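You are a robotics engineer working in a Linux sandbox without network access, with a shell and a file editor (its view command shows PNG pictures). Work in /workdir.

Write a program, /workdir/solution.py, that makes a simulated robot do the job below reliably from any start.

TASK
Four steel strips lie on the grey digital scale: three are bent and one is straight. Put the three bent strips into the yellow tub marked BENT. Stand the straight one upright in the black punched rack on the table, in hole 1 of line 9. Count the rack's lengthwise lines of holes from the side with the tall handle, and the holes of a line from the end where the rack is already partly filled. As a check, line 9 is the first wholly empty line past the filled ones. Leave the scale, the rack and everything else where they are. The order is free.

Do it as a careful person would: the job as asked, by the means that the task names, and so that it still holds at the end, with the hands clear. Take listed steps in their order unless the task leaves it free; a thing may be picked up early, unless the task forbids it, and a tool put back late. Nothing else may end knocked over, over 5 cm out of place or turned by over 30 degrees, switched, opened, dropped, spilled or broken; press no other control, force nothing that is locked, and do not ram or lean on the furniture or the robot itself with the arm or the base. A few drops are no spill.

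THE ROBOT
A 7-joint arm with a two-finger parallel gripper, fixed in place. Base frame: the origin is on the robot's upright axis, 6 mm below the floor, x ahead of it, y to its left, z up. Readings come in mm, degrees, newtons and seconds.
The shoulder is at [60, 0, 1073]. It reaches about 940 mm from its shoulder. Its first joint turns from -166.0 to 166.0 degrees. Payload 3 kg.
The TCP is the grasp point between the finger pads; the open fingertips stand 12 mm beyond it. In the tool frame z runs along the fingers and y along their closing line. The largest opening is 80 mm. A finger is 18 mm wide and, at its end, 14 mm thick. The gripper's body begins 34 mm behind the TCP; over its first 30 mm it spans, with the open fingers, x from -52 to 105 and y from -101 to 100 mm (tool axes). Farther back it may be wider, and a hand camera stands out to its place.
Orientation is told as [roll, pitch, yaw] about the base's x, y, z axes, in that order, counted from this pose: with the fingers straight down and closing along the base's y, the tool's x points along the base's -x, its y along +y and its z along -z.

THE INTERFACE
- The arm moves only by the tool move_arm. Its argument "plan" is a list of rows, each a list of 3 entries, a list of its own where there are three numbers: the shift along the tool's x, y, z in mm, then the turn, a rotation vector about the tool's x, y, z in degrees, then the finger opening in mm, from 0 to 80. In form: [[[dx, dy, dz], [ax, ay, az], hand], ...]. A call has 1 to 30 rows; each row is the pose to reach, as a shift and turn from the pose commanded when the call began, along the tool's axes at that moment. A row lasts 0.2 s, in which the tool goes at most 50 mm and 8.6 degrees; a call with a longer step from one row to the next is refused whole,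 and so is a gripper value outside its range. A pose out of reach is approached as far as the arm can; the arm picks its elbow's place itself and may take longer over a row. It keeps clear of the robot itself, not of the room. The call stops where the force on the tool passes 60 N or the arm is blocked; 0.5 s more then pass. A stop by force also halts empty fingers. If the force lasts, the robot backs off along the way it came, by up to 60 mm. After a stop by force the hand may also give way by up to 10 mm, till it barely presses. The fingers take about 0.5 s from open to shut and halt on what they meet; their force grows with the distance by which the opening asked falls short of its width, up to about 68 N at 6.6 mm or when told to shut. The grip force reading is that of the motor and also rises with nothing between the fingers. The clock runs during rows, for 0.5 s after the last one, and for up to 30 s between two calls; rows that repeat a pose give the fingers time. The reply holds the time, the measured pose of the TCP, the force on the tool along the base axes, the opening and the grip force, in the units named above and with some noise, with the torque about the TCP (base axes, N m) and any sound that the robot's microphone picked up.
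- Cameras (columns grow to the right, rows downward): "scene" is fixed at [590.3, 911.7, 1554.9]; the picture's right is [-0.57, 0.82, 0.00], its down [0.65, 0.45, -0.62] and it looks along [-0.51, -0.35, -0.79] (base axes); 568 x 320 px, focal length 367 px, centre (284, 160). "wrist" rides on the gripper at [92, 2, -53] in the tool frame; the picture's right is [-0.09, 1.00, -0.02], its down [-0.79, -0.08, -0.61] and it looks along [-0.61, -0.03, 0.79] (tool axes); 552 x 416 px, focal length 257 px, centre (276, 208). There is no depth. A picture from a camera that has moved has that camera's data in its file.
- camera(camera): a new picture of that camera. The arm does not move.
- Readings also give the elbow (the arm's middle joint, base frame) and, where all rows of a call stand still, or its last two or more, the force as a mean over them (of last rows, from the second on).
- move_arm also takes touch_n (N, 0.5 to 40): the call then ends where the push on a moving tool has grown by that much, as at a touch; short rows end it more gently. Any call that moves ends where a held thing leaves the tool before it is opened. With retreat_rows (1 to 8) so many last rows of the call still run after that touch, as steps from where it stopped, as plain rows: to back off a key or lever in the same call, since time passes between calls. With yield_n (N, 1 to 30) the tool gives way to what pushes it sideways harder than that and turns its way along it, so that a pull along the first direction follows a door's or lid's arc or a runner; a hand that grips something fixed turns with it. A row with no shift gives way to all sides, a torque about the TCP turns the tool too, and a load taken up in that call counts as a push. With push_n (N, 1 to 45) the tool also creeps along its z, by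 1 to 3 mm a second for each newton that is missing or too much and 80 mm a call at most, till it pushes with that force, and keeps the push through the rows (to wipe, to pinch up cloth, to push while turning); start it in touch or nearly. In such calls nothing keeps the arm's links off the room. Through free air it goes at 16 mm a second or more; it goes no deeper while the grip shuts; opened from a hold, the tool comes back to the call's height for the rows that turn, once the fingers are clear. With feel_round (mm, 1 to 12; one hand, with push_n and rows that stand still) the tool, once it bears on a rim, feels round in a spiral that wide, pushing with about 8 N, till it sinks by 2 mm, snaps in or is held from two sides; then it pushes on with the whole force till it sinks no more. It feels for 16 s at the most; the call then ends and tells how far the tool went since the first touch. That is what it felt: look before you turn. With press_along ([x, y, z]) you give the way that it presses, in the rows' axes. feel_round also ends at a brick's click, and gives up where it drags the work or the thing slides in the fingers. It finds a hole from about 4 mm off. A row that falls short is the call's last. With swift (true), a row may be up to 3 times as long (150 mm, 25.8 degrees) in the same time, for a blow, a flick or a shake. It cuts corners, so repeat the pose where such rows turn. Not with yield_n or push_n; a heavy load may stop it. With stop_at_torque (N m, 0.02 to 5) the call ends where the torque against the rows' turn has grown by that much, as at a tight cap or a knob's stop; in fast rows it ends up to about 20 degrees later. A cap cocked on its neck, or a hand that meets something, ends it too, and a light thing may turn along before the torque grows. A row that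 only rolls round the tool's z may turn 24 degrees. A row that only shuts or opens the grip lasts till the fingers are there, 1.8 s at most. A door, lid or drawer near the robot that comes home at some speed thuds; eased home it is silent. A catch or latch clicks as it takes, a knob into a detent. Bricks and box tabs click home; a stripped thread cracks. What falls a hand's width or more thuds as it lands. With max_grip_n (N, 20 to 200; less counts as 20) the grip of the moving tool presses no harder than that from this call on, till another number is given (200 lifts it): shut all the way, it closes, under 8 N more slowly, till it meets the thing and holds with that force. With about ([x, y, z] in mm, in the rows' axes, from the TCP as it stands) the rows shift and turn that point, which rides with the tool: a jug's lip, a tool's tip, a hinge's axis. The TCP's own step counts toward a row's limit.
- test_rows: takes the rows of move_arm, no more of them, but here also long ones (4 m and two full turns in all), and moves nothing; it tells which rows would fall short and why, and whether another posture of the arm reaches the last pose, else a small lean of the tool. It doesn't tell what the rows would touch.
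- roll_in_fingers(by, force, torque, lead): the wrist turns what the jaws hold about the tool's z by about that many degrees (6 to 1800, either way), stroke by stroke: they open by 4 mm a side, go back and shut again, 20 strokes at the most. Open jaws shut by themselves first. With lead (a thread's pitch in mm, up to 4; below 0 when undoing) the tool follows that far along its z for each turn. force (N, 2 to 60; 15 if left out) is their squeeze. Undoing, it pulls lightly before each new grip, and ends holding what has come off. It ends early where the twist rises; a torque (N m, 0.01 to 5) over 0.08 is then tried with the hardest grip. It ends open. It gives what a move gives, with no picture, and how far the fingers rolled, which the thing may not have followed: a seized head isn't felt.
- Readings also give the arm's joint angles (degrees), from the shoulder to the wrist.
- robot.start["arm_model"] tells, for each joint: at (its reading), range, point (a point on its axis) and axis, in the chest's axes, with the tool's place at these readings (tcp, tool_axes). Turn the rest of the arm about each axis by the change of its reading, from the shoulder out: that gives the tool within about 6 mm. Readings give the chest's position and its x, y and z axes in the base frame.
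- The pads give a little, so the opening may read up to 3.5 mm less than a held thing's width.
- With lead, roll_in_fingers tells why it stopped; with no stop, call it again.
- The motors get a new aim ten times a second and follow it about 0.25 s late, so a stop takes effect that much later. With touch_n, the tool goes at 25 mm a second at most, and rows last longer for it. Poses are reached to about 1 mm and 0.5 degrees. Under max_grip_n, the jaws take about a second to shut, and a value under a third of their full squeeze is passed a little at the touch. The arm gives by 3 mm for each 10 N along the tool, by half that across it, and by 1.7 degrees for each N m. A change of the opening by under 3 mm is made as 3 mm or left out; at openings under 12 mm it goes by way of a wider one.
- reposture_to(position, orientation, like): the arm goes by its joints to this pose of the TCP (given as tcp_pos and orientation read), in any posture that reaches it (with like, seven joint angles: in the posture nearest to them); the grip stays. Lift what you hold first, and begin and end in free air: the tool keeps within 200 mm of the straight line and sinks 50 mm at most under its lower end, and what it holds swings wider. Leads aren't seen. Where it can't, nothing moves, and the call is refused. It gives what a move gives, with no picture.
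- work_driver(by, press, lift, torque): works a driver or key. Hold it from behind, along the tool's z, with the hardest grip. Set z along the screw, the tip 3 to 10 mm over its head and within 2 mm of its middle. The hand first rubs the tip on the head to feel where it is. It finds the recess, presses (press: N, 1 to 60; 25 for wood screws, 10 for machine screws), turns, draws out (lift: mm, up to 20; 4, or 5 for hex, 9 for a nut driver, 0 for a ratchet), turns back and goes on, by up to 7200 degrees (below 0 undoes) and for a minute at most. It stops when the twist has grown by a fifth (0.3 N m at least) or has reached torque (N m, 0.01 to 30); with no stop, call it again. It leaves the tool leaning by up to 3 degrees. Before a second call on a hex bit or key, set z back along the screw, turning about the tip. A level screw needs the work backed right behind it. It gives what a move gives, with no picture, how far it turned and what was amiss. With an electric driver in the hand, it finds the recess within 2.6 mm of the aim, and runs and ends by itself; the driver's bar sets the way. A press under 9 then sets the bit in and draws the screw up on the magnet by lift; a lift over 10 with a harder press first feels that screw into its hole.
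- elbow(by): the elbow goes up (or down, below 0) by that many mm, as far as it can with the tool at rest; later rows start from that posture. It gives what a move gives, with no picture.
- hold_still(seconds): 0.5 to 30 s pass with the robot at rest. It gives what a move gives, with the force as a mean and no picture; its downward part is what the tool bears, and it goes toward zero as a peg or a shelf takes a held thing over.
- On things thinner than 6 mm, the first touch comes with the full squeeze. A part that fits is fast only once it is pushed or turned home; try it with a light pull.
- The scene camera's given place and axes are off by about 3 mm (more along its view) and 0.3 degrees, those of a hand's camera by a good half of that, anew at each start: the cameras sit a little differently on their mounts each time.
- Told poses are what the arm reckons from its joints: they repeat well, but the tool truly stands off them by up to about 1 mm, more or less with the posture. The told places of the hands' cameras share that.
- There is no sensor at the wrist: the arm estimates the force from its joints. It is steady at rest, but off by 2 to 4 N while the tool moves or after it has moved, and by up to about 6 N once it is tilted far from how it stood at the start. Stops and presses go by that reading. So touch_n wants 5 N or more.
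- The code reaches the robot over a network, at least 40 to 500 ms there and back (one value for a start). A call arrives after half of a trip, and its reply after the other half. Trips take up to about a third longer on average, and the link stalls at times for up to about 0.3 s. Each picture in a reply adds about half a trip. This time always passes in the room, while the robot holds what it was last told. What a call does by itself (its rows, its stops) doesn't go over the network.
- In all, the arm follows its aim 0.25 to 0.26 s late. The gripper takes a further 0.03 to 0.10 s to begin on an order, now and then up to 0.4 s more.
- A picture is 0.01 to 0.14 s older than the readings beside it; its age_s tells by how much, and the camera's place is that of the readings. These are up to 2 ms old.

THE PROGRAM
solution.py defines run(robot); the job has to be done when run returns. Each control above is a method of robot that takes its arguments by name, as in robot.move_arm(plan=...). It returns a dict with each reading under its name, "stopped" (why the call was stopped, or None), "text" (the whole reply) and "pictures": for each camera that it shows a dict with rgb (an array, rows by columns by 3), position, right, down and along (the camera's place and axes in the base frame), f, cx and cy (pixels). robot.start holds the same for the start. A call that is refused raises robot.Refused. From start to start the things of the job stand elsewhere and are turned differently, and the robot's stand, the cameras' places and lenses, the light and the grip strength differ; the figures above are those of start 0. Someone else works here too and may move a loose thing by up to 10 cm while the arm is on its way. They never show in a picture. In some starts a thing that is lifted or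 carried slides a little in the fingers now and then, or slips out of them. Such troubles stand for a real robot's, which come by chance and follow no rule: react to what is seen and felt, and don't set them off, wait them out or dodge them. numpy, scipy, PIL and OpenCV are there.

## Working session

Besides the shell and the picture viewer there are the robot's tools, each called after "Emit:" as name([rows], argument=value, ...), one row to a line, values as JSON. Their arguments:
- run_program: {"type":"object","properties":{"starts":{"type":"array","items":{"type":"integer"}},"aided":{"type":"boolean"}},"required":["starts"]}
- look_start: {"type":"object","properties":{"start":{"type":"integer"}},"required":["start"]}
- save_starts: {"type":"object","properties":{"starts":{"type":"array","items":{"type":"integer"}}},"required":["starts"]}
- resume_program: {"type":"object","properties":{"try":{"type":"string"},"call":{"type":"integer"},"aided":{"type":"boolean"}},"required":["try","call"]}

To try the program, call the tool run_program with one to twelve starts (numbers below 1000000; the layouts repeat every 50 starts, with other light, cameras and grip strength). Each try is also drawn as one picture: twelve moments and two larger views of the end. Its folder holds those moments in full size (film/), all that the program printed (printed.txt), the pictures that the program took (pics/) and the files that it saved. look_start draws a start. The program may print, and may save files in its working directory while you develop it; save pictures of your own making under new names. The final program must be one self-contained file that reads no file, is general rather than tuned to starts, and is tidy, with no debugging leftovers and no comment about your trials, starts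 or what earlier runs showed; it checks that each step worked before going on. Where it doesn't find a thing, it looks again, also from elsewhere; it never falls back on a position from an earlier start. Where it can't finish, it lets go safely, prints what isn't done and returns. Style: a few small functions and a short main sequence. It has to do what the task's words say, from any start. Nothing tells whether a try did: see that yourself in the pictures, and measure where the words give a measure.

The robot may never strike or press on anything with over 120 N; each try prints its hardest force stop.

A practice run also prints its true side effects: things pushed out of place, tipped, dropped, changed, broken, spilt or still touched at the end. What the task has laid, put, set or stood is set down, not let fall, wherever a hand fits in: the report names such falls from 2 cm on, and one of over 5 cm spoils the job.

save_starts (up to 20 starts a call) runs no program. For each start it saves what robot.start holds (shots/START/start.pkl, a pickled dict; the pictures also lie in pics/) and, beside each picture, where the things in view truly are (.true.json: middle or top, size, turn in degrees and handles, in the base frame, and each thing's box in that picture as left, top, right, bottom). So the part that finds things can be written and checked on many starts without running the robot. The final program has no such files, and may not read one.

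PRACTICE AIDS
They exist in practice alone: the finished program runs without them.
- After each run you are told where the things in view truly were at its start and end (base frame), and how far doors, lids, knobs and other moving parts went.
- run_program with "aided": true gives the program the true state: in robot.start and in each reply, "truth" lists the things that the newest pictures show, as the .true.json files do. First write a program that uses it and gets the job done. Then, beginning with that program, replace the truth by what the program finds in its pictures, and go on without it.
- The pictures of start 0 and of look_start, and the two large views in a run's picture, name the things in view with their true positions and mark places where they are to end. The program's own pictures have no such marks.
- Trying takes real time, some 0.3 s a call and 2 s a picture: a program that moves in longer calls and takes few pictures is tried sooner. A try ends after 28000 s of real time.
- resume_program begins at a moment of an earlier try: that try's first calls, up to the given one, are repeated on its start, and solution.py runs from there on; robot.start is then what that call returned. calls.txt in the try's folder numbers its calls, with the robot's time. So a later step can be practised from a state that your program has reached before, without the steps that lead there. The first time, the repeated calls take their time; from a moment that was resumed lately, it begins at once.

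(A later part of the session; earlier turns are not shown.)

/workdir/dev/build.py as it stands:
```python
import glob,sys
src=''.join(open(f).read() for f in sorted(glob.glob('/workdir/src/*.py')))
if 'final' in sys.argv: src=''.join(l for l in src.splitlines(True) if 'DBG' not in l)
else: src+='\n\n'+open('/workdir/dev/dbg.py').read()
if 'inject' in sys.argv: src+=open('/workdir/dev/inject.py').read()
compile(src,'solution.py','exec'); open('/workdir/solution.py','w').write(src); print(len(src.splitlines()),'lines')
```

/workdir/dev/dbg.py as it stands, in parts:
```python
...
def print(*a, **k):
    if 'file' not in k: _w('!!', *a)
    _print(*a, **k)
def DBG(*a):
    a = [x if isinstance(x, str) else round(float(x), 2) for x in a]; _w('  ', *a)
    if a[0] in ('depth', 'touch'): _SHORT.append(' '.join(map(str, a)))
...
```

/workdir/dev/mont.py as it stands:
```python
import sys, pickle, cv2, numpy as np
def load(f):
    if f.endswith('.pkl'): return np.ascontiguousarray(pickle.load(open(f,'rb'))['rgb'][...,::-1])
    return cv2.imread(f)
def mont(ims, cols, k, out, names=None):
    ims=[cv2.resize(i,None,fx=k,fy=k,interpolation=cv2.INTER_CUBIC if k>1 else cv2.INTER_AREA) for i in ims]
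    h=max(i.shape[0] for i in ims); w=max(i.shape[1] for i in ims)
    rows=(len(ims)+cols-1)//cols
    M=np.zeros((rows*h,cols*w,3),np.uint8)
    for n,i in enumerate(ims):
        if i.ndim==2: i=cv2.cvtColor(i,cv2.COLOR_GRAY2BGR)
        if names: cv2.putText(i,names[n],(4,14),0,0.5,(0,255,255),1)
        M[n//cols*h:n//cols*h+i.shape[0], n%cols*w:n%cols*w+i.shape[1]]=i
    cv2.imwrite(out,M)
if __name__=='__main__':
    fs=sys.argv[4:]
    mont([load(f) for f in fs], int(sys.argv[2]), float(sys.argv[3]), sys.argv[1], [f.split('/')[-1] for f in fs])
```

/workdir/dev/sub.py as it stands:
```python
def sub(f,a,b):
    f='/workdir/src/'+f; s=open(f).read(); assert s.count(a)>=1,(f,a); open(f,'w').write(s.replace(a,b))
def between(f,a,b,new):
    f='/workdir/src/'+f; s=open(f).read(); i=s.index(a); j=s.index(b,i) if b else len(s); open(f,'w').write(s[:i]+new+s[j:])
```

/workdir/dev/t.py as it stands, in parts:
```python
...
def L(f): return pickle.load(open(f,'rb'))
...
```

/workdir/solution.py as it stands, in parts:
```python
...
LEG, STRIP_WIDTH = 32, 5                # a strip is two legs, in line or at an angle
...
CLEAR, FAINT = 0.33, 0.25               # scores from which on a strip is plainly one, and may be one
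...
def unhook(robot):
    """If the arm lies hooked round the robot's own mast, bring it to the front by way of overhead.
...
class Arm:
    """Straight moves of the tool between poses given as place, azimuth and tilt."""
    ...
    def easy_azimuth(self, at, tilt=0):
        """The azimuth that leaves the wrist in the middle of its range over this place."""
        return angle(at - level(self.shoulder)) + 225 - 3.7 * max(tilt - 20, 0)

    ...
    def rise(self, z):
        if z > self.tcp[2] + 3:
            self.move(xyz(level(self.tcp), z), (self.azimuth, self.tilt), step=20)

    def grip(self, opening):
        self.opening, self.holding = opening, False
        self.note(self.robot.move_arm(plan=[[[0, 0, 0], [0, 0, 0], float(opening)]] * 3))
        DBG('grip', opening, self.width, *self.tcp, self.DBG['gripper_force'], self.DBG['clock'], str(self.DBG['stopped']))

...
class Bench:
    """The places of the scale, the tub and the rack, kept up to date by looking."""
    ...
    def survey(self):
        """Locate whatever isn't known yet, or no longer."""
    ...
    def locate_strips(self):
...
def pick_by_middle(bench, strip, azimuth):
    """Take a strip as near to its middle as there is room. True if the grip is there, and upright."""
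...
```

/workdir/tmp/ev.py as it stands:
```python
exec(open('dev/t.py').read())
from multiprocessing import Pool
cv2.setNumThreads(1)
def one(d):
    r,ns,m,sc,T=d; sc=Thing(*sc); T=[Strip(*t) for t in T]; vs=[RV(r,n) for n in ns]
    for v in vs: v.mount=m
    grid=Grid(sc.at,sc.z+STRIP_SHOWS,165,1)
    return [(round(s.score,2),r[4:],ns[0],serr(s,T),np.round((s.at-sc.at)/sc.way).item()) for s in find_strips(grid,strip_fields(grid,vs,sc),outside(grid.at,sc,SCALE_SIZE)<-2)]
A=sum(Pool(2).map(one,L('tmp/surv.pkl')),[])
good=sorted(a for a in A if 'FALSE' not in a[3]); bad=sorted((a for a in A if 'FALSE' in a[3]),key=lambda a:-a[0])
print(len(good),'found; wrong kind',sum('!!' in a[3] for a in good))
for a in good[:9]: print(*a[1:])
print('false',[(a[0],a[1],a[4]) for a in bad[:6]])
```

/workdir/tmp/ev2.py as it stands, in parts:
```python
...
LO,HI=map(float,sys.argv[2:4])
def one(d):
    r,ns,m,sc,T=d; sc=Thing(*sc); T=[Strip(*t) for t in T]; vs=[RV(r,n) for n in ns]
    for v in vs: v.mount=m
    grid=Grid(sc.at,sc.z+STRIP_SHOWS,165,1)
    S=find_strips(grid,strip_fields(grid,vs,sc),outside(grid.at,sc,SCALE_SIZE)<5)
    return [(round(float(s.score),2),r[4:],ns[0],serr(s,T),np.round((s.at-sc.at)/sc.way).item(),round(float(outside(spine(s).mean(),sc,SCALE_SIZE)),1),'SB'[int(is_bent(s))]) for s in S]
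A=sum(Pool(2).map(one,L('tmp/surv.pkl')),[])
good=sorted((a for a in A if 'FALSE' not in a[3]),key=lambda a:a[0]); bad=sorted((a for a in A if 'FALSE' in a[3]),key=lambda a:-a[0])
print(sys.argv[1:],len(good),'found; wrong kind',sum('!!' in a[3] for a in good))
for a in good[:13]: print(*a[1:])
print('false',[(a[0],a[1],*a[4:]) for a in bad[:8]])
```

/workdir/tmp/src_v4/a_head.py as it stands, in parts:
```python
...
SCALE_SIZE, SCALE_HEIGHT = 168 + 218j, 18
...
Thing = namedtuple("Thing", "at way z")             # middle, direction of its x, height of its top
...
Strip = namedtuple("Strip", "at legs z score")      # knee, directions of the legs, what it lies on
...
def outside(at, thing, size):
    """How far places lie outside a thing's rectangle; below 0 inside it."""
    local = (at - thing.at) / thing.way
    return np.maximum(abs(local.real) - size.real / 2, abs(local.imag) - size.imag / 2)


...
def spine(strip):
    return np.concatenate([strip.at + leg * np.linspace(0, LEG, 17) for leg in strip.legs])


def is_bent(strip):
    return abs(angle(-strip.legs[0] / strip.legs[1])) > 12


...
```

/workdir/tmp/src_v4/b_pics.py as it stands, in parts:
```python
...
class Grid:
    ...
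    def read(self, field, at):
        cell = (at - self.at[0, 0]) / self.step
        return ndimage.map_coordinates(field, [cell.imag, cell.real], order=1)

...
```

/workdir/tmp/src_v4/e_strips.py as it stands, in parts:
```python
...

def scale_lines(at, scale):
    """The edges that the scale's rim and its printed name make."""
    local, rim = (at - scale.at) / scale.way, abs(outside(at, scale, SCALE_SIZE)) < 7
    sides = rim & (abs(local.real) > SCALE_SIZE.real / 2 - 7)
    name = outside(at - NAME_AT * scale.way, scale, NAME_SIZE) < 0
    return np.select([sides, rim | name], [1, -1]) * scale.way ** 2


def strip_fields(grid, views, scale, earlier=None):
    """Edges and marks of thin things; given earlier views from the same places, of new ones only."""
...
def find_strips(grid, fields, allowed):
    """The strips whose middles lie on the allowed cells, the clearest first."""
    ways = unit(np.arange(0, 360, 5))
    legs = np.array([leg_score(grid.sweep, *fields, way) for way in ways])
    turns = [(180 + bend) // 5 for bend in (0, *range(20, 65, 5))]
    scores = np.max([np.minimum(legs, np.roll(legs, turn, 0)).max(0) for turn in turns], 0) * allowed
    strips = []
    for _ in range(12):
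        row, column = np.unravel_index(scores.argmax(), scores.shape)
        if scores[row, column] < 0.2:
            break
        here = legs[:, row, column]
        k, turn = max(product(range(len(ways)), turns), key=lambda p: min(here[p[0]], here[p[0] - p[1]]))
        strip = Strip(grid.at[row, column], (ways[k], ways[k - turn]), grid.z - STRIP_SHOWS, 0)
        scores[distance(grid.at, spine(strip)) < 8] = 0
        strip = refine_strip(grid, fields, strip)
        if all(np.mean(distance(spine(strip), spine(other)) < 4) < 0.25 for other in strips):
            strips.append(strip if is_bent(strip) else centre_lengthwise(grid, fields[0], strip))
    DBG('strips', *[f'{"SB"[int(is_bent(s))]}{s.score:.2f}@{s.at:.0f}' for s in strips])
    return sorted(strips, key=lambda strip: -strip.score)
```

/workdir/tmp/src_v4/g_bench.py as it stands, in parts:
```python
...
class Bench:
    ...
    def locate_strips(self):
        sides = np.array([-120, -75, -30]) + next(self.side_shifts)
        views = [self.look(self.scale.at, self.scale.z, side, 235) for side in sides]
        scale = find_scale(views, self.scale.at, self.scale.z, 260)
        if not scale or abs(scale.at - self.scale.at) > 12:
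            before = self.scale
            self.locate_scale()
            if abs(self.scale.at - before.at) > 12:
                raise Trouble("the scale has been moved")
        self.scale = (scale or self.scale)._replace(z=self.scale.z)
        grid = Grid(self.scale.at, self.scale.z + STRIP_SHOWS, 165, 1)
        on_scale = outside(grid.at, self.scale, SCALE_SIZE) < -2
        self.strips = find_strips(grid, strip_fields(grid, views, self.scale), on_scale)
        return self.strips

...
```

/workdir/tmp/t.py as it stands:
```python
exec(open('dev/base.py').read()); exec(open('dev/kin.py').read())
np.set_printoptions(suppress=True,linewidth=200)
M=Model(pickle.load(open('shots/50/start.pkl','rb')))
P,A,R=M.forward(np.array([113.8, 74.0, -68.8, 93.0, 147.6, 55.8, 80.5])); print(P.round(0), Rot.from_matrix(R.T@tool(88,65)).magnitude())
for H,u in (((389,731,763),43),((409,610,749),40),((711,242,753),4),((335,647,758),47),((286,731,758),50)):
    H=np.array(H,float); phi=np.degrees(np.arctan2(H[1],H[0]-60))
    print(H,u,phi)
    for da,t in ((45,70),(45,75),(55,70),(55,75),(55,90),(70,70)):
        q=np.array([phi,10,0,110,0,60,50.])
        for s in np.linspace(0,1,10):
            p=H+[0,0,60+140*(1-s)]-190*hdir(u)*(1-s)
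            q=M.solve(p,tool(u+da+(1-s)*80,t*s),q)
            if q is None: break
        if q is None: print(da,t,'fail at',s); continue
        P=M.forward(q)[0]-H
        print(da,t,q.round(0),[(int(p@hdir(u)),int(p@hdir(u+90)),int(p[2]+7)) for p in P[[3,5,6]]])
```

```bash
cd /workdir; python3 - <<'E'
s=open('tmp/ev2.py').read()
s=s.replace("def one(d):","import inspect\nexec(open('src/e_strips.py').read().split('def find_strips')[1].join(['def find_strips','']).replace('range(12)','range(20)'))\ndef one(d):")
s=s.replace("SCALE_SIZE)<5)","SCALE_SIZE)<3)")
s=s.replace("good=sorted(","pickle.dump(A,open('tmp/ev_'+'_'.join(sys.argv[1:])+'.pkl','wb'))\nprint('rim',[(a[1],a[3],a[5]) for a in A if 'FALSE' not in a[3] and a[5]>-12])\nA=[a for a in A if a[5]<0.5]\ngood=sorted(")
s=s.replace("good[:13]","good[:3]")
open('tmp/ev2.py','w').write(s)
E
export OMP_NUM_THREADS=1; python3 tmp/ev2.py x -2.5 7; python3 tmp/ev2.py c -2.5 7;  python3 tmp/ev2.py cm 0 0; python3 tmp/ev2.py m -1.5 2.5
```

```text
rim [('start1', 'B 0.65 d(1.5,2.8) a4.8', -11.0), ('start1', 'B 0.64 d(-0.4,2.3) a2.4', -10.9), ('start1', 'B 0.64 d(-0.5,2.1) a2.6', -10.8), ('start2', 'B 0.35 d(-4.2,5.0) a8.6', -0.6), ('start2', 'B 0.38 d(-4.4,5.5) a10.1', -0.2), ('start2', 'B 0.38 d(-5.5,5.2) a8.5', -0.0), ('start2', 'B 0.36 d(-4.8,5.2) a8.7', -0.6), ('start2', 'B 0.36 d(-3.7,5.5) a9.4', -0.5), ('start2', 'B 0.32 d(-3.6,6.7) a10.6', -0.6), ('start2', 'B 0.34 d(-3.9,6.5) a10.6', -0.4)]
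['x', '-2.5', '7'] 173 found; wrong kind 0
start2 18 B 0.32 d(-3.6,6.7) a10.6 (86+35j) -0.6 B
start5 12 B 0.33 d(0.5,3.2) a9.2 (30+47j) -56.8 B
start2 24 B 0.34 d(-3.9,6.5) a10.6 (86+35j) -0.4 B
false [(0.36, 'start2', (87+33j), 0.3, 'B'), (0.32, 'start16', (-0+101j), -7.6, 'S'), (0.32, 'start16', (-0+101j), -7.6, 'S'), (0.31, 'start16', 101j, -8.0, 'S'), (0.3, 'start59', (17+1j), -67.4, 'B'), (0.3, 'start59', (16-1j), -68.3, 'B'), (0.25, 'start16', (1+99j), -10.5, 'S'), (0.23, 'start1', (-0+99j), -12.4, 'B')]
rim [('start1', 'B 0.64 d(1.5,2.8) a4.8', -11.0), ('start1', 'B 0.63 d(-0.3,2.3) a2.6', -10.9), ('start1', 'B 0.63 d(-0.6,2.1) a2.4', -10.8), ('start2', 'B 0.36 d(-4.3,4.9) a8.3', -0.5), ('start2', 'B 0.38 d(-4.4,5.5) a10.3', -0.2), ('start2', 'B 0.38 d(-5.5,5.2) a8.9', -0.0), ('start2', 'B 0.37 d(-4.7,5.1) a8.2', -0.6), ('start2', 'B 0.36 d(-3.8,5.5) a9.3', -0.5), ('start2', 'B 0.32 d(-3.7,6.6) a10.5', -0.6), ('start2', 'B 0.35 d(-3.8,6.2) a10.3', -0.4)]
['c', '-2.5', '7'] 173 found; wrong kind 0
start2 18 B 0.32 d(-3.7,6.6) a10.5 (86+35j) -0.6 B
start5 12 B 0.33 d(0.5,3.2) a9.2 (30+47j) -56.8 B
start109 12 B 0.35 d(3.2,-0.8) a2.3 (3+58j) -51.5 B
false [(0.37, 'start2', (87+33j), 0.3, 'B'), (0.3, 'start59', (17+1j), -67.4, 'B'), (0.3, 'start59', (16-1j), -68.3, 'B'), (0.25, 'start2', (69-110j), -4.7, 'B'), (0.24, 'start1', (1+99j), -12.6, 'B'), (0.24, 'start1', (-84-59j), -3.9, 'B'), (0.24, 'start2', (52-108j), -3.9, 'B'), (0.23, 'start140', (-82+102j), -2.1, 'B')]
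rim [('start104', 'B 0.60 d(-0.6,0.3) a2.8', -11.5), ('start104', 'B 0.57 d(-0.4,0.1) a3.0', -11.6), ('start154', 'B 0.52 d(-0.1,0.6) a2.7', -11.6), ('start1', 'B 0.66 d(1.2,0.5) a0.7', -9.4), ('start1', 'B 0.70 d(1.0,0.4) a1.0', -9.3), ('start1', 'B 0.64 d(1.2,2.1) a4.9', -10.6), ('start2', 'B 0.43 d(-4.3,4.9) a8.3', -0.7), ('start2', 'B 0.45 d(1.4,-0.4) a57.8', 4.2), ('start2', 'B 0.54 d(0.2,-0.6) a56.3', 4.3), ('start2', 'B 0.48 d(0.7,-0.7) a57.3', 4.2), ('start2', 'S!! 0.32 d(0.1,6.7) a18.5', -1.6), ('start2', 'B 0.46 d(1.5,0.6) a4.0', -2.6), ('start2', 'B 0.41 d(0.5,1.1) a3.6', -2.3)]
['cm', '0', '0'] 170 found; wrong kind 2
start27 6 S!! 0.21 d(2.1,4.6) a23.9 (63-13j) -20.7 S
start2 6 S!! 0.32 d(0.1,6.7) a18.5 (82+36j) -1.6 S
start5 12 B 0.33 d(0.5,3.2) a9.2 (30+47j) -56.8 B
false [(0.44, 'start2', (81+109j), -0.3, 'S'), (0.43, 'start109', (85+97j), -1.0, 'B'), (0.43, 'start57', (-84+78j), 0.4, 'S'), (0.43, 'start57', (-84+78j), 0.4, 'S'), (0.42, 'start27', (86-8j), -5.4, 'B'), (0.42, 'start1', (85+108j), -0.4, 'B'), (0.42, 'start16', (-86+46j), -0.3, 'B'), (0.42, 'start16', (-81-105j), -9.6, 'B')]
rim [('start104', 'B 0.58 d(-0.7,0.4) a3.3', -11.5), ('start154', 'B 0.52 d(0.3,0.5) a2.4', -11.9), ('start1', 'B 0.72 d(0.9,0.6) a1.1', -9.5), ('start1', 'B 0.74 d(0.8,0.5) a1.2', -9.4), ('start1', 'B 0.65 d(-0.5,2.1) a2.6', -10.8), ('start2', 'B 0.38 d(-4.6,4.9) a7.9', -0.5), ('start2', 'B 0.44 d(-0.3,0.5) a3.2', -1.7), ('start2', 'B 0.38 d(-4.6,4.9) a7.5', -0.6), ('start2', 'B 0.41 d(-4.5,5.1) a8.4', -0.8), ('start2', 'B 0.39 d(0.1,0.8) a2.9', -1.9), ('start2', 'B 0.46 d(0.9,0.7) a3.9', -2.1), ('start2', 'B 0.42 d(0.2,1.3) a3.9', -2.3), ('start2', 'B 0.40 d(-0.4,1.4) a4.1', -1.8)]
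['m', '-1.5', '2.5'] 174 found; wrong kind 0
start5 12 B 0.33 d(0.5,3.2) a9.2 (30+47j) -56.8 B
start109 12 B 0.35 d(3.2,-0.8) a2.3 (3+58j) -51.5 B
start5 6 B 0.35 d(-5.2,5.4) a15.3 (31+41j) -55.9 B
false [(0.36, 'start5', (84-66j), 0.0, 'S'), (0.35, 'start150', (84-68j), 0.3, 'S'), (0.34, 'start2', (84+107j), -2.6, 'B'), (0.33, 'start150', (84-68j), 0.2, 'S'), (0.33, 'start109', (85+98j), -1.4, 'B'), (0.31, 'start1', (85+109j), -0.1, 'B'), (0.31, 'start2', (84+107j), -2.4, 'B'), (0.3, 'start59', (17+1j), -67.4, 'B')]
```

```bash
cd /workdir; python3 - <<'E'
exec(open('dev/t.py').read())
D=L('tmp/surv.pkl'); seen=set()
for r,ns,m,sc,T in D:
    s=int(r.split('start')[1])%50
    if s in seen: continue
    seen.add(s); sc=Thing(*sc)
    print(s,[('SB'[int(is_bent(Strip(*t)))],np.round((t[0]-sc.at)/sc.way).item()) for t in T])
E
```

```text
0 [('S', (29+45j)), ('B', (54-65j)), ('B', (-58+42j)), ('B', (-18-73j))]
27 [('S', (-13-12j)), ('B', (-25-76j)), ('B', (-56-6j)), ('B', (63-18j))]
9 [('S', (41-18j)), ('B', (65-9j)), ('B', (3+61j)), ('B', (-20-82j))]
4 [('S', (60-22j)), ('B', (-33+32j)), ('B', (-24-101j)), ('B', (-4-42j))]
18 [('S', (-33-53j)), ('B', (47-63j)), ('B', (-8+53j)), ('B', (27-0j))]
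40 [('S', (73-89j)), ('B', (-59-95j)), ('B', (-12-90j)), ('B', (17-86j))]
47 [('S', (-51+8j)), ('B', (-69-39j)), ('B', (54+57j)), ('B', (37-32j))]
1 [('S', (-15-35j)), ('B', (51-82j)), ('B', (25+31j)), ('B', (-80-3j))]
2 [('S', (49+10j)), ('B', (29-37j)), ('B', (-70+3j)), ('B', (86+41j))]
5 [('S', (51-55j)), ('B', (-53+3j)), ('B', (-7-61j)), ('B', (32+48j))]
11 [('S', (-32-55j)), ('B', (69-46j)), ('B', (-55+53j)), ('B', (20-25j))]
12 [('S', (-51-25j)), ('B', (-69+33j)), ('B', (-29+44j)), ('B', (10-35j))]
7 [('S', (23+54j)), ('B', (-26-61j)), ('B', (-42+37j)), ('B', (31-15j))]
16 [('S', (-15+7j)), ('B', (57+27j)), ('B', (62-90j)), ('B', (-38-46j))]
17 [('S', (61-39j)), ('B', (23-57j)), ('B', (-12+58j)), ('B', (23+14j))]
20 [('S', (-60+54j)), ('B', (-4+17j)), ('B', (-53-1j)), ('B', (16-44j))]
```

```bash
cd /workdir; python3 - <<'E'
exec(open('dev/sub.py').read())
between('e_strips.py','def scale_lines','    name = outside','''def scale_lines(at, scale):
    """The edges that the scale's rim, the margin at its display and its printed name make."""
    local, beyond = (at - scale.at) / scale.way, outside(at, scale, SCALE_SIZE)
    rim = (beyond < 7) & ((beyond > -2.5) | (local.imag > SCALE_SIZE.imag / 2 - 7))
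    sides = rim & (abs(local.real) > SCALE_SIZE.real / 2 - 7)
''')
sub('e_strips.py','for _ in range(12):','for _ in range(20):')
sub('g_bench.py','''        on_scale = outside(grid.at, self.scale, SCALE_SIZE) < -2
        self.strips = find_strips(grid, strip_fields(grid, views, self.scale), on_scale)
''','''        strips = find_strips(grid, strip_fields(grid, views, self.scale), outside(grid.at, self.scale, SCALE_SIZE) < 3)
        self.strips = [strip for strip in strips if outside(spine(strip).mean(), self.scale, SCALE_SIZE) < 0.5]
''')
s=open('tmp/ev.py').read()
s=s.replace("SCALE_SIZE)<-2)]","SCALE_SIZE)<3) if outside(spine(s).mean(),sc,SCALE_SIZE)<0.5]")
open('tmp/ev.py','w').write(s)
E
OMP_NUM_THREADS=1 python3 tmp/ev.py; TAIL=4 timeout 450 dev/mk.sh 1 2
```

```text
173 found; wrong kind 0
start2 18 B 0.32 d(-3.6,6.7) a10.6 (86+35j)
start5 12 B 0.33 d(0.5,3.2) a9.2 (30+47j)
start2 24 B 0.34 d(-3.9,6.5) a10.6 (86+35j)
start109 12 B 0.35 d(3.2,-0.8) a2.3 (3+58j)
start2 6 B 0.35 d(-4.2,5.0) a8.6 (86+35j)
start5 6 B 0.35 d(-5.2,5.4) a15.3 (31+41j)
start2 6 B 0.36 d(-3.7,5.5) a9.4 (86+35j)
start2 24 B 0.36 d(-4.8,5.2) a8.7 (86+35j)
start27 6 B 0.36 d(0.8,0.9) a3.2 (63-17j)
false [(np.float64(0.36), 'start2', (87+33j)), (np.float64(0.3), 'start59', (17+1j)), (np.float64(0.3), 'start59', (16-1j)), (np.float64(0.24), 'start1', (-0+99j)), (np.float64(0.24), 'start16', (-1+99j)), (np.float64(0.23), 'start1', (-84-58j))]
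1192 lines
== 1: unreachable 0
end 3 True (770.2+239.9j) 805.8 touch 0.02|touch 0.0|touch 0.0|touch 0.0|touch -4.95|depth -1.0 0.0 42.91 24
1 t 208 tub [True, True, True, False] hole 0.4
== 2: unreachable 0
  File "/workdir/dev/mock.py", line 14, in __init__
    s.scale=th(g('digital scale')[0]); s.scale=s.scale._replace(way=-s.scale.way); s.tub=th(g('reject tub')[0]); s.table=s.scale.z-18
               ~~~~~~~~~~~~~~~~~~^^^
IndexError: list index out of range
```

Emit:
run_program(starts=[20,16,2,12])

```text
start 20: the simulator could not run this start; take another

start 16: the simulator could not run this start; take another

start 2: the simulator could not run this start; take another

start 12: the simulator could not run this start; take another
```

```bash
cd /workdir; ls -lt runs | head -8; df -h /workdir /tmp | cat; free -m; python3 -c "
import importlib.util,time
t=time.time(); s=importlib.util.spec_from_file_location('s','solution.py'); m=importlib.util.module_from_spec(s); s.loader.exec_module(m); print('loads',time.time()-t, m.run)"; ps aux --sort=-%cpu | head -8; du -sh runs shots tmp pics
```

```text
total 188
drwxr-xr-x 4 agent agent 4096 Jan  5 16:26 029_start27
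drwxr-xr-x 4 agent agent 4096 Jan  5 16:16 028_start12
drwxr-xr-x 4 agent agent 4096 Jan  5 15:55 027_start27
drwxr-xr-x 4 agent agent 4096 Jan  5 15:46 026_start57
drwxr-xr-x 4 agent agent 4096 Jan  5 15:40 026_start20
drwxr-xr-x 4 agent agent 4096 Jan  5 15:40 026_start16
drwxr-xr-x 4 agent agent 4096 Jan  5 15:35 026_start17
Filesystem      Size  Used Avail Use% Mounted on
/dev/vda        252G  3.6G   78G   5% /
/dev/vda        252G  3.6G   78G   5% /
               total        used        free      shared  buff/cache   available
Mem:            3983         273        3797          13          73        3710
Swap:              0           0           0
loads 0.4262256622314453 <function run at 0x7f5804961da0>
USER       PID %CPU %MEM    VSZ   RSS TTY      STAT START   TIME COMMAND
root         1  0.1  0.3  65500 13532 ?        S<Ll Jan04   2:10 /process_api --firecracker-init --addr 0.0.0.0:2024 --max-ws-buffer-size 32768 --block-local-connections --log-vsock-port 5002 --control-vsock-port 5001 --listen-vsock-port 2024 --tcp-readiness-only --auth-required
root      8414  0.1  0.0      0     0 ?        I    17:09   0:03 [kdamond.0]
root      8705  0.0  0.0      0     0 ?        I    17:14   0:00 [kworker/1:0-virtio_vsock]
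root        15  0.0  0.0      0     0 ?        I    Jan04   0:03 [rcu_preempt]
root      8343  0.0  0.0      0     0 ?        I    16:45   0:00 [kworker/0:0-virtio_vsock]
root        44  0.0  0.0      0     0 ?        S    Jan04   0:03 [kcompactd0]
2.0G	runs
44M	shots
245M	tmp
4.0K	pics
```

Emit:
run_program(starts=[20])

```text
start 20: the program ran to its end; ended at 247 s after 130 calls; force stops 0; side effects: none; picture: runs/032_start20/film.png
truly, at the start (base frame, mm): fallen strip middle [140.0, 601.0, 761.0], turned 30.0 degrees; next free hole in row nine top [393.0, 697.0, 749.0], turned 42.0 degrees; bent strip middle [209.0, 609.0, 761.0], turned -39.0 degrees; reject tub middle [30.0, 756.0, 767.0], turned -47.0 degrees; bent strip middle [173.0, 563.0, 761.0], turned 84.0 degrees; bent strip middle [256.0, 574.0, 761.0], turned 50.0 degrees; digital scale tare button middle [124.0, 630.0, 761.0], slid to -0.0 (shut 0.0, open 2.0)
truly, at the end (base frame, mm): fallen strip middle [394.0, 698.0, 781.0], turned -109.0 degrees; next free hole in row nine top [393.0, 697.0, 749.0], turned 42.0 degrees; bent strip middle [32.0, 757.0, 748.0], turned -37.0 degrees; reject tub middle [30.0, 756.0, 767.0], turned -47.0 degrees; bent strip middle [10.0, 778.0, 747.0], turned 89.0 degrees; bent strip middle [49.0, 738.0, 749.0], turned 54.0 degrees; steel strip middle [402.0, 718.0, 781.0], turned -106.0 degrees; steel strip middle [413.0, 726.0, 781.0], turned 9.0 degrees; steel strip middle [392.0, 720.0, 781.0], turned 9.0 degrees; steel strip middle [379.0, 712.0, 781.0], turned -48.0 degrees; steel strip middle [398.0, 728.0, 781.0], turned -170.0 degrees; steel strip middle [378.0, 721.0, 781.0], turned -105.0 degrees; steel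 strip middle [421.0, 735.0, 781.0], turned 75.0 degrees; steel strip middle [411.0, 737.0, 781.0], turned -170.0 degrees; steel strip middle [387.0, 732.0, 781.0], turned -48.0 degrees; steel strip middle [399.0, 740.0, 781.0], turned 10.0 degrees
truly, parts that move: digital scale tare button slides from 0 (shut) to 2 (open) mm: -0 at the start, -0 to -0 on the way, -0 at the end
end 3 True (393.6+696.7j) 792.5 touch 0.54|touch 0.0|touch -0.2|touch -0.1|touch -4.65|depth -1.0 0.0 43.01 296
```

Emit:
run_program(starts=[16,2,12])

```text
start 16: the program ran to its end; ended at 224 s after 132 calls; force stops 0; side effects: none; picture: runs/033_start16/film.png
truly, at the start (base frame, mm): fallen strip middle [506.0, 299.0, 763.0], turned 51.0 degrees; next free hole in row nine top [720.0, 260.0, 751.0], turned 1.0 degrees; bent strip middle [575.0, 328.0, 763.0], turned 17.0 degrees; reject tub middle [476.0, 564.0, 769.0], turned 108.0 degrees; bent strip middle [594.0, 212.0, 763.0], turned -39.0 degrees; bent strip middle [489.0, 248.0, 763.0], turned -40.0 degrees; digital scale tare button middle [460.0, 375.0, 763.0], slid to -0.0 (shut 0.0, open 2.0)
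truly, at the end (base frame, mm): fallen strip middle [721.0, 260.0, 783.0], turned 19.0 degrees; next free hole in row nine top [720.0, 260.0, 751.0], turned 1.0 degrees; bent strip middle [471.0, 585.0, 749.0], turned 20.0 degrees; reject tub middle [476.0, 564.0, 769.0], turned 108.0 degrees; steel strip middle [754.0, 269.0, 783.0], turned -32.0 degrees; steel strip middle [766.0, 271.0, 783.0], turned 34.0 degrees; steel strip middle [741.0, 271.0, 783.0], turned -147.0 degrees; steel strip middle [760.0, 279.0, 783.0], turned 148.0 degrees; steel strip middle [744.0, 281.0, 783.0], turned 148.0 degrees; steel strip middle [770.0, 279.0, 783.0], turned 34.0 degrees; steel strip middle [734.0, 279.0, 783.0], turned -32.0 degrees; steel strip middle [753.0, 289.0, 783.0], turned -32.0 degrees; steel strip middle [765.0, 288.0, 783.0], turned 91.0 degrees; steel strip middle [786.0, 279.0, 783.0], turned 148.0 degrees; steel strip middle [739.0, 291.0, 783.0], turned -89.0 degrees; steel strip middle [778.0, 292.0, 783.0], turned 91.0 degrees
truly, parts that move: digital scale tare button slides from 0 (shut) to 2 (open) mm: -0 at the start, -0 to -0 on the way, -0 at the end
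end 3 True (720.9+259.1j) 793.6 touch 0.45|touch -0.5|touch -0.1|touch -0.2|touch -4.35|depth -1.0 0.0 41.02 291

start 2: the program ran to its end; ended at 243 s after 145 calls; force stops 0; side effects: none; picture: runs/033_start2/film.png
truly, at the start (base frame, mm): fallen strip middle [259.0, 602.0, 767.0], turned -35.0 degrees; next free hole in row nine top [387.0, 679.0, 755.0], turned 43.0 degrees; bent strip middle [277.0, 550.0, 767.0], turned -128.0 degrees; reject tub middle [93.0, 711.0, 773.0], turned 51.0 degrees; bent strip middle [179.0, 518.0, 767.0], turned -92.0 degrees; bent strip middle [266.0, 645.0, 767.0], turned 166.0 degrees; digital scale tare button middle [131.0, 592.0, 767.0], slid to -0.0 (shut 0.0, open 2.0)
truly, at the end (base frame, mm): fallen strip middle [388.0, 678.0, 787.0], turned -98.0 degrees; next free hole in row nine top [387.0, 679.0, 755.0], turned 43.0 degrees; reject tub middle [93.0, 711.0, 773.0], turned 51.0 degrees; steel strip middle [395.0, 700.0, 787.0], turned -105.0 degrees; steel strip middle [386.0, 702.0, 787.0], turned 10.0 degrees; steel strip middle [373.0, 694.0, 787.0], turned -47.0 degrees; steel strip middle [392.0, 710.0, 787.0], turned -169.0 degrees; steel strip middle [406.0, 708.0, 787.0], turned 10.0 degrees; steel strip middle [372.0, 703.0, 787.0], turned -104.0 degrees; steel strip middle [381.0, 714.0, 787.0], turned -47.0 degrees; steel strip middle [404.0, 720.0, 787.0], turned -169.0 degrees; steel strip middle [393.0, 722.0, 787.0], turned 11.0 degrees; steel strip middle [414.0, 718.0, 787.0], turned 76.0 degrees; steel strip middle [361.0, 706.0, 787.0], turned -103.0 degrees; steel strip middle [369.0, 717.0, 787.0], turned 133.0 degrees; steel strip middle [379.0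, 726.0, 787.0], turned 133.0 degrees
truly, parts that move: digital scale tare button slides from 0 (shut) to 2 (open) mm: -0 at the start, -0 to -0 on the way, -0 at the end
A step didn't work: the strip slipped out of the fingers.
end 3 True (387.8+678.9j) 798.4 touch 1.33|touch -0.4|touch 0.0|touch 0.1|touch -0.1|touch -4.55|depth -1.0 0.0 43.23 311

start 12: the program ran to its end; ended at 245 s after 135 calls; force stops 0; side effects: none; picture: runs/033_start12/film.png
truly, at the start (base frame, mm): fallen strip middle [169.0, 540.0, 762.0], turned 143.0 degrees; next free hole in row nine top [306.0, 748.0, 750.0], turned 53.0 degrees; bent strip middle [109.0, 558.0, 762.0], turned 149.0 degrees; reject tub middle [28.0, 723.0, 768.0], turned 47.0 degrees; bent strip middle [128.0, 606.0, 762.0], turned -5.0 degrees; bent strip middle [218.0, 580.0, 762.0], turned -110.0 degrees; digital scale middle [179.0, 596.0, 752.0], turned -127.0 degrees
truly, at the end (base frame, mm): fallen strip middle [306.0, 750.0, 782.0], turned -74.0 degrees; next free hole in row nine top [306.0, 748.0, 750.0], turned 53.0 degrees; bent strip middle [39.0, 746.0, 748.0], turned 161.0 degrees; reject tub middle [28.0, 723.0, 768.0], turned 47.0 degrees; bent strip middle [26.0, 722.0, 748.0], turned -6.0 degrees; bent strip middle [11.0, 704.0, 749.0], turned -117.0 degrees; steel strip middle [310.0, 771.0, 782.0], turned -94.0 degrees; steel strip middle [319.0, 781.0, 782.0], turned 21.0 degrees; steel strip middle [300.0, 771.0, 782.0], turned 21.0 degrees; steel strip middle [289.0, 761.0, 782.0], turned -36.0 degrees; steel strip middle [305.0, 780.0, 782.0], turned -159.0 degrees; steel strip middle [287.0, 770.0, 782.0], turned -93.0 degrees; steel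 strip middle [325.0, 792.0, 782.0], turned 87.0 degrees; steel strip middle [315.0, 791.0, 782.0], turned -159.0 degrees; steel strip middle [293.0, 782.0, 782.0], turned -37.0 degrees; steel strip middle [304.0, 792.0, 782.0], turned 21.0 degrees
truly, parts that move: digital scale tare button slides from 0 (shut) to 2 (open) mm: -0 at the start, -0 to -0 on the way, -0 at the end
end 3 True (307.6+748.6j) 793.6 touch -1.78|touch 0.2|touch -0.1|touch -0.4|touch -5.15|depth -1.0 0.0 -0.21|depth -3.5 0.0 42.54 328
```

View /workdir/runs/033_start2/film.png

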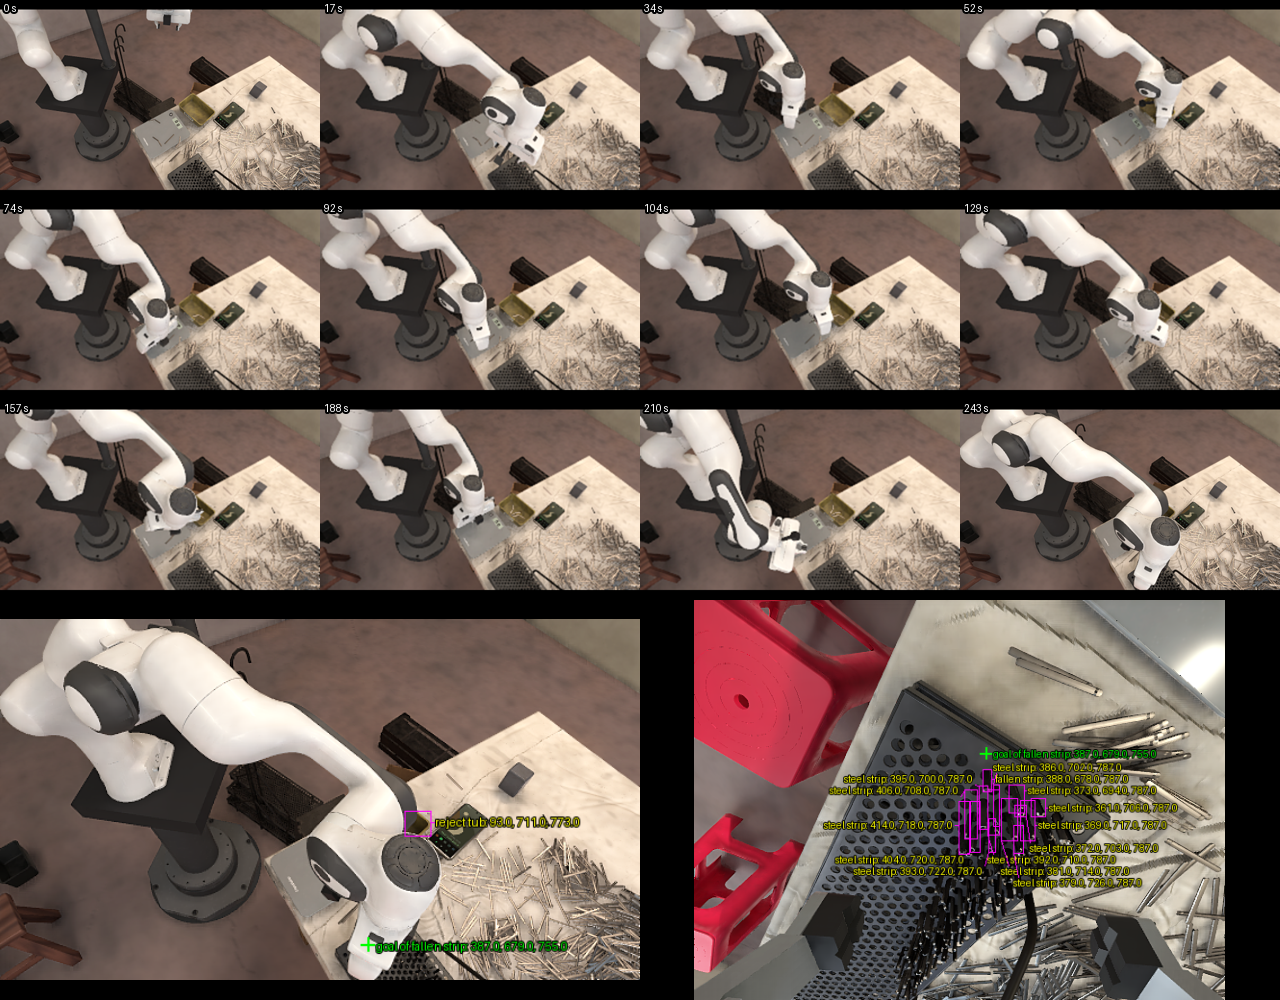

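```bash
cd /workdir; ls runs/033_start2/film; grep -n -i -B14 -A3 "slip" runs/033_start2/log.txt | cut -c1-200 | head -60; grep -n "grip\|grasp\|strips" runs/033_start2/log.txt | cut -c1-200
```

```text
00_0s.png
01_17s.png
02_34s.png
03_52s.png
04_74s.png
05_92s.png
06_104s.png
07_129s.png
08_157s.png
09_188s.png
10_210s.png
11_243s.png
73-   figure 0.62 0.59 -0.19 0.43
74-   scale 0.62
75-   strips S0.74@260+602j B0.60@276+553j B0.31@271+648j
76-   grasp 6.45 0.33 276.58 552.36 -130.15 0.0 20.0
77-go [276.6, 552.4, 845.8, 229.8, 0.0] 7  err [0.4, -0.9, 0.1] F [-0.6, -0.7, 0.2] w 19.8 q [92, 29, -24, 118, 18, 37, 7] t 68.4 
78-snap 15 82
79-   hover 0.53 0.84
80-go [276.6, 552.4, 786.8, 229.8, 0.0] 4  err [-0.1, 0.4, -0.2] F [-0.6, -1.4, 0.1] w 19.8 q [90, 37, -21, 116, 24, 31, 3] t 70.2 
81-go [276.6, 552.4, 770.8, 229.8, 0.0] 11 T err [-0.2, -0.3, 7.6] F [0.2, 0.0, 1.7] w 19.8 q [90, 38, -20, 116, 24, 31, 3] t 72.5 stopped in row 8: the force on the tool changed by as much a
82-go [276.6, 552.4, 770.8, 229.8, 0.0] 6 T err [-0.2, -0.3, 7.6] F [0.1, 0.2, 1.6] w 19.8 q [90, 38, -20, 116, 24, 31, 3] t 73.7 stopped in row 3: the force on the tool changed by as much a
83-   touch -0.4
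84-   grip 4.1 6.2 276.2 552.2 778.5 21.2 75.3 None
85-   grip 0.0 6.2 276.3 552.2 778.5 20.8 76.5 None
86-go [276.3, 552.2, 822.5, 229.8, 0.1] 3  err [0.4, -0.3, 0.0] F [-0.2, -0.8, -0.1] w 0.0 q [91, 32, -22, 117, 21, 35, 5] t 77.8 stopped in row 4: the held thing left the tool; the commande
87:!! A step didn't work: the strip slipped out of the fingers.
88-   grip 14.0 14.0 276.8 551.9 822.5 0.1 79.2 None
89-go [276.8, 551.9, 878.5, 229.8, 0.2] 3  err [-0.3, 0.1, -0.1] F [1.3, -0.6, -0.4] w 14.0 q [93, 25, -25, 117, 16, 41, 8] t 80.6 
90-go [267.1, 591.2, 932.6, 194.2, 16.0] 6  err [-0.1, -0.1, 0.1] F [-0.2, -0.4, -1.3] w 80.0 q [91, 30, -27, 99, 28, 67, 37] t 82.6 
42:   strips S0.70@259+602j B0.73@173+519j B0.60@275+552j B0.34@272+644j B0.22@359+541j
43:   grasp 5.06 0.17 174.46 519.12 -91.08 0.0 20.0
51:   grip 6.5 8.6 174.8 519.8 778.8 19.5 40.4 None
52:   grip 0.0 8.6 174.7 519.8 778.8 19.8 41.6 None
61:   grip 16.6 16.6 103.1 730.2 772.0 0.0 51.7 None
75:   strips S0.74@260+602j B0.60@276+553j B0.31@271+648j
76:   grasp 6.45 0.33 276.58 552.36 -130.15 0.0 20.0
84:   grip 4.1 6.2 276.2 552.2 778.5 21.2 75.3 None
85:   grip 0.0 6.2 276.3 552.2 778.5 20.8 76.5 None
88:   grip 14.0 14.0 276.8 551.9 822.5 0.1 79.2 None
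98:   strips S0.74@259+603j B0.54@264+537j B0.32@271+646j
99:   grasp 5.71 0.05 264.67 537.41 -60.74 0.0 20.0
107:   grip 5.31 6.4 264.8 537.6 778.6 19.9 99.4 None
108:   grip 0.0 6.2 264.8 537.6 778.6 19.8 100.6 None
117:   grip 14.2 14.3 92.8 714.1 771.2 0.1 111.0 None
131:   strips S0.70@259+603j B0.33@272+646j
132:   grasp 4.25 0.22 271.97 646.73 -18.3 0.0 20.0
142:   grip 4.42 6.1 271.6 646.4 778.8 19.4 138.2 None
143:   grip 0.0 6.1 271.6 646.4 778.8 19.8 139.4 None
152:   grip 14.1 14.0 78.8 695.0 772.6 0.0 149.8 None
166:   strips S0.72@259+604j
167:   grasp 7.5 0.42 258.98 604.01 -33.8 0.0 20.0
175:   grip 2.5 4.2 258.8 604.2 778.7 23.0 174.7 None
176:   grip 0.0 4.2 258.8 604.2 778.7 22.9 175.9 None
183:   grip 14.0 14.2 175.8 517.8 779.9 0.1 189.3 None
191:   grip 2.5 4.2 154.9 499.8 776.5 22.9 198.4 None
192:   grip 0.0 4.2 154.9 499.8 776.5 23.4 199.6 None
211:   grip 14.0 14.2 386.9 670.6 814.8 0.0 223.8 None
```

```bash
cd /workdir; for r in 017_start2 026_start16 033_start16 026_start20 032_start20 024_start12 028_start12 033_start12 029_start27; do echo == $r; grep " grip " runs/$r/log.txt | awk '$2<9{print $2,$3,$7}' | head -12 | tr '\n' ';'; echo; done; sed -n 1,200p runs/033_start2/calls.txt | sed -n 20,32p | cut -c1-250
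```

```text
== 017_start2
0.0 8.5 ;0.0 6.2 ;0.0 6.9 ;0.0 4.2 ;0.0 4.2 ;0.0 4.3 ;
== 026_start16
2.5 4.2 21.7;0.0 4.1 35.0;2.5 4.2 21.6;0.0 4.1 35.0;2.5 4.2 21.6;0.0 4.1 35.4;2.5 2.2 0.1;0.0 0.0 27.0;2.5 2.2 0.0;0.0 0.0 27.6;2.5 4.2 22.0;0.0 4.1 34.7;
== 033_start16
4.54 6.2 30.6;0.0 6.2 31.0;5.04 7.0 29.0;0.0 7.0 28.6;6.22 8.4 24.6;0.0 8.5 25.1;2.5 4.2 21.7;0.0 4.1 34.9;2.5 4.2 21.9;0.0 4.1 34.3;
== 026_start20
2.5 4.3 19.0;0.0 4.1 31.0;2.5 4.3 18.8;0.0 4.1 31.2;2.5 4.3 19.9;0.0 4.1 31.3;2.5 4.3 19.2;0.0 4.1 31.1;2.5 4.3 19.5;0.0 4.1 31.4;2.5 4.3 18.8;0.0 4.1 31.2;
== 032_start20
6.77 8.5 20.5;0.0 8.5 19.9;4.62 6.2 26.8;0.0 6.2 26.9;5.16 7.0 24.2;0.0 7.0 24.7;2.5 4.3 19.7;0.0 4.1 30.9;2.5 4.2 18.3;0.0 4.1 31.3;
== 024_start12
0.0 0.0 ;0.0 3.7 ;0.0 8.1 ;0.0 6.6 ;0.0 3.7 ;0.0 4.0 ;
== 028_start12

== 033_start12
4.32 6.4 23.1;0.0 5.9 53.1;6.46 8.4 32.0;0.0 8.4 31.8;5.14 6.8 42.4;0.0 6.8 42.1;2.5 4.2 23.6;0.0 3.7 53.7;2.5 4.2 22.6;0.0 3.7 52.8;
== 029_start27

20 29.0 s camera
21 34.1 s move_arm
22 34.2 s camera
23 35.9 s move_arm
24 37.7 s move_arm
25 39.0 s move_arm
26 40.4 s move_arm
27 41.6 s move_arm
28 43.0 s move_arm
29 44.6 s move_arm
30 46.6 s move_arm
31 46.7 s camera
32 50.5 s move_arm
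```

```bash
cd /workdir; cat dev/dbg.py; python3 dev/build.py; cat >> solution.py <<'E'

def run(robot):
    bench = Bench(Arm(robot, unhook(robot)))
    arm = bench.arm
    bench.survey()
    def take(self, middle, level_tilt, width=STRIP_WIDTH):
        out=[round(width,1)]
        for o in (width-2.5, 0, 0, 16, 0, 0, 16, width-1.0, 0, 16):
            self.grip(o); out.append((round(o,1), self.width, self.DBG['gripper_force']))
        print(out)
    Arm.take = take
    for s in list(bench.locate_strips()):
        if is_bent(s) and s.score>CLEAR:
            pick_by_middle(bench, s, arm.easy_azimuth(s.at))
            arm.rise(bench.table+115)
    raise SystemError('experiment')
E
```

```text
import pickle as _pk, time as _tm
_LOG = open('log.txt', 'w'); _N = [0]; _T0 = _tm.time(); _SHORT = []
def _w(*a): print(*a, file=_LOG, flush=True)
_print = print
def print(*a, **k):
    if 'file' not in k: _w('!!', *a)
    _print(*a, **k)
def DBG(*a):
    a = [x if isinstance(x, str) else round(float(x), 2) for x in a]; _w('  ', *a)
    if a[0] in ('depth', 'touch'): _SHORT.append(' '.join(map(str, a)))
def DBG_move(arm, poses, options, r):
    _w('go', np.round(poses[-1], 1).tolist(), len(poses), 'T' * bool(options), 'err', np.round(r['tcp_pos'] - poses[-1][:3], 1).tolist(), 'F', r['wrist_force'], 'w', r['gripper_width'], 'q', np.round(r['joint angles']).astype(int).tolist(), 't', r['clock'], (r['stopped'] or '')[:60])
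def DBG_snap(arm, r):
    p = dict(r['pictures']['wrist']); p.update(tcp=arm.tcp.copy(), R=arm.tool.copy(), truth=r.get('truth'), width=arm.width, mount=arm.mount.copy())
    _pk.dump(p, open(f'{_N[0]:02d}_v.pkl', 'wb')); _w('snap', _N[0], round(_tm.time() - _T0)); _N[0] += 1
    for q in p['truth'] or []:
        if q['name'] in ('bent strip', 'fallen strip') and np.linalg.norm(q['centre'] - arm.tcp) < 50: _w('   truth', q['name'], q['centre'], 'tool', ((q['centre'] - arm.tcp) @ arm.tool).round(1), q['yaw'], q['tilt'])
def DBG_end(bench):
    if bench.rack: print('end', bench.in_tub, bench.in_rack, np.round(bench.rack.at, 1), round(bench.rack.z, 1), '|'.join(_SHORT), round(_tm.time() - _T0))
def DBG_peek(arm):
    if 'truth' in arm.robot.start: arm.picture()
1192 lines
```

Emit:
run_program(starts=[16], aided=true)

```text
start 16: the program crashed; ended at 114 s after 70 calls; force stops 0; side effects: none; picture: runs/034_start16/film.png
truly, at the start (base frame, mm): fallen strip middle [506.0, 299.0, 763.0], turned 51.0 degrees; next free hole in row nine top [720.0, 260.0, 751.0], turned 1.0 degrees; bent strip middle [575.0, 328.0, 763.0], turned 17.0 degrees; reject tub middle [476.0, 564.0, 769.0], turned 108.0 degrees; bent strip middle [594.0, 212.0, 763.0], turned -39.0 degrees; bent strip middle [489.0, 248.0, 763.0], turned -40.0 degrees; digital scale tare button middle [460.0, 375.0, 763.0], slid to -0.0 (shut 0.0, open 2.0)
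truly, at the end (base frame, mm): fallen strip middle [506.0, 300.0, 763.0], turned 51.0 degrees; next free hole in row nine top [720.0, 260.0, 751.0], turned 1.0 degrees; bent strip middle [575.0, 328.0, 763.0], turned 20.0 degrees; reject tub middle [476.0, 564.0, 769.0], turned 108.0 degrees; bent strip middle [594.0, 212.0, 763.0], turned -41.0 degrees; bent strip middle [489.0, 248.0, 763.0], turned -41.0 degrees; digital scale middle [522.0, 295.0, 753.0], turned -175.0 degrees; steel strip middle [651.0, 319.0, 745.0], turned 120.0 degrees; steel strip middle [649.0, 326.0, 749.0], turned 123.0 degrees; steel strip middle [655.0, 323.0, 746.0], turned 134.0 degrees; steel strip middle [665.0, 334.0, 756.0], turned 144.0 degrees; steel strip middle [671.0, 326.0, 751.0], turned 117.0 degrees; steel strip middle [741.0, 271.0, 783.0], turned -147.0 degrees; steel strip middle [666.0, 333.0, 754.0], turned 141.0 degrees; steel strip middle [664.0, 334.0, 750.0], turned 129.0 degrees; steel strip middle [660.0, 345.0, 758.0], turned 116.0 degrees
truly, parts that move: digital scale tare button slides from 0 (shut) to 2 (open) mm: -0 at the start, -0 to -0 on the way, -0 at the end
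[np.float64(7.6), (np.float64(5.1), 7.0, 27.5), (0, 7.0, 27.8), (0, 7.0, 27.5), (16, 16.0, 0.0), (0, 6.9, 34.8), (0, 6.9, 34.7), (16, 16.0, 0.1), (np.float64(6.6), 7.0, 28.9), (0, 7.0, 28.6), (16, 16.0, 0.0)]
[np.float64(7.0), (np.float64(4.5), 6.2, 31.8), (0, 6.2, 32.1), (0, 6.2, 32.7), (16, 16.1, 0.1), (0, 6.2, 34.9), (0, 6.2, 34.4), (16, 16.1, 0.0), (np.float64(6.0), 11.1, 0.1), (0, 6.2, 34.8), (16, 16.1, 0.1)]
[np.float64(8.7), (np.float64(6.2), 8.5, 24.6), (0, 8.5, 24.2), (0, 8.5, 24.2), (16, 15.5, 0.1), (0, 8.4, 34.9), (0, 8.4, 35.2), (16, 16.4, 0.2), (np.float64(7.7), 8.5, 24.7), (0, 8.5, 24.3), (16, 15.5, 0.1)]
Traceback (most recent call last):
  File "solution.py", line 1208, in run
    raise SystemError('experiment')
SystemError: experiment
```

```bash
cd /workdir; python3 dev/build.py
```

```text
1192 lines
```

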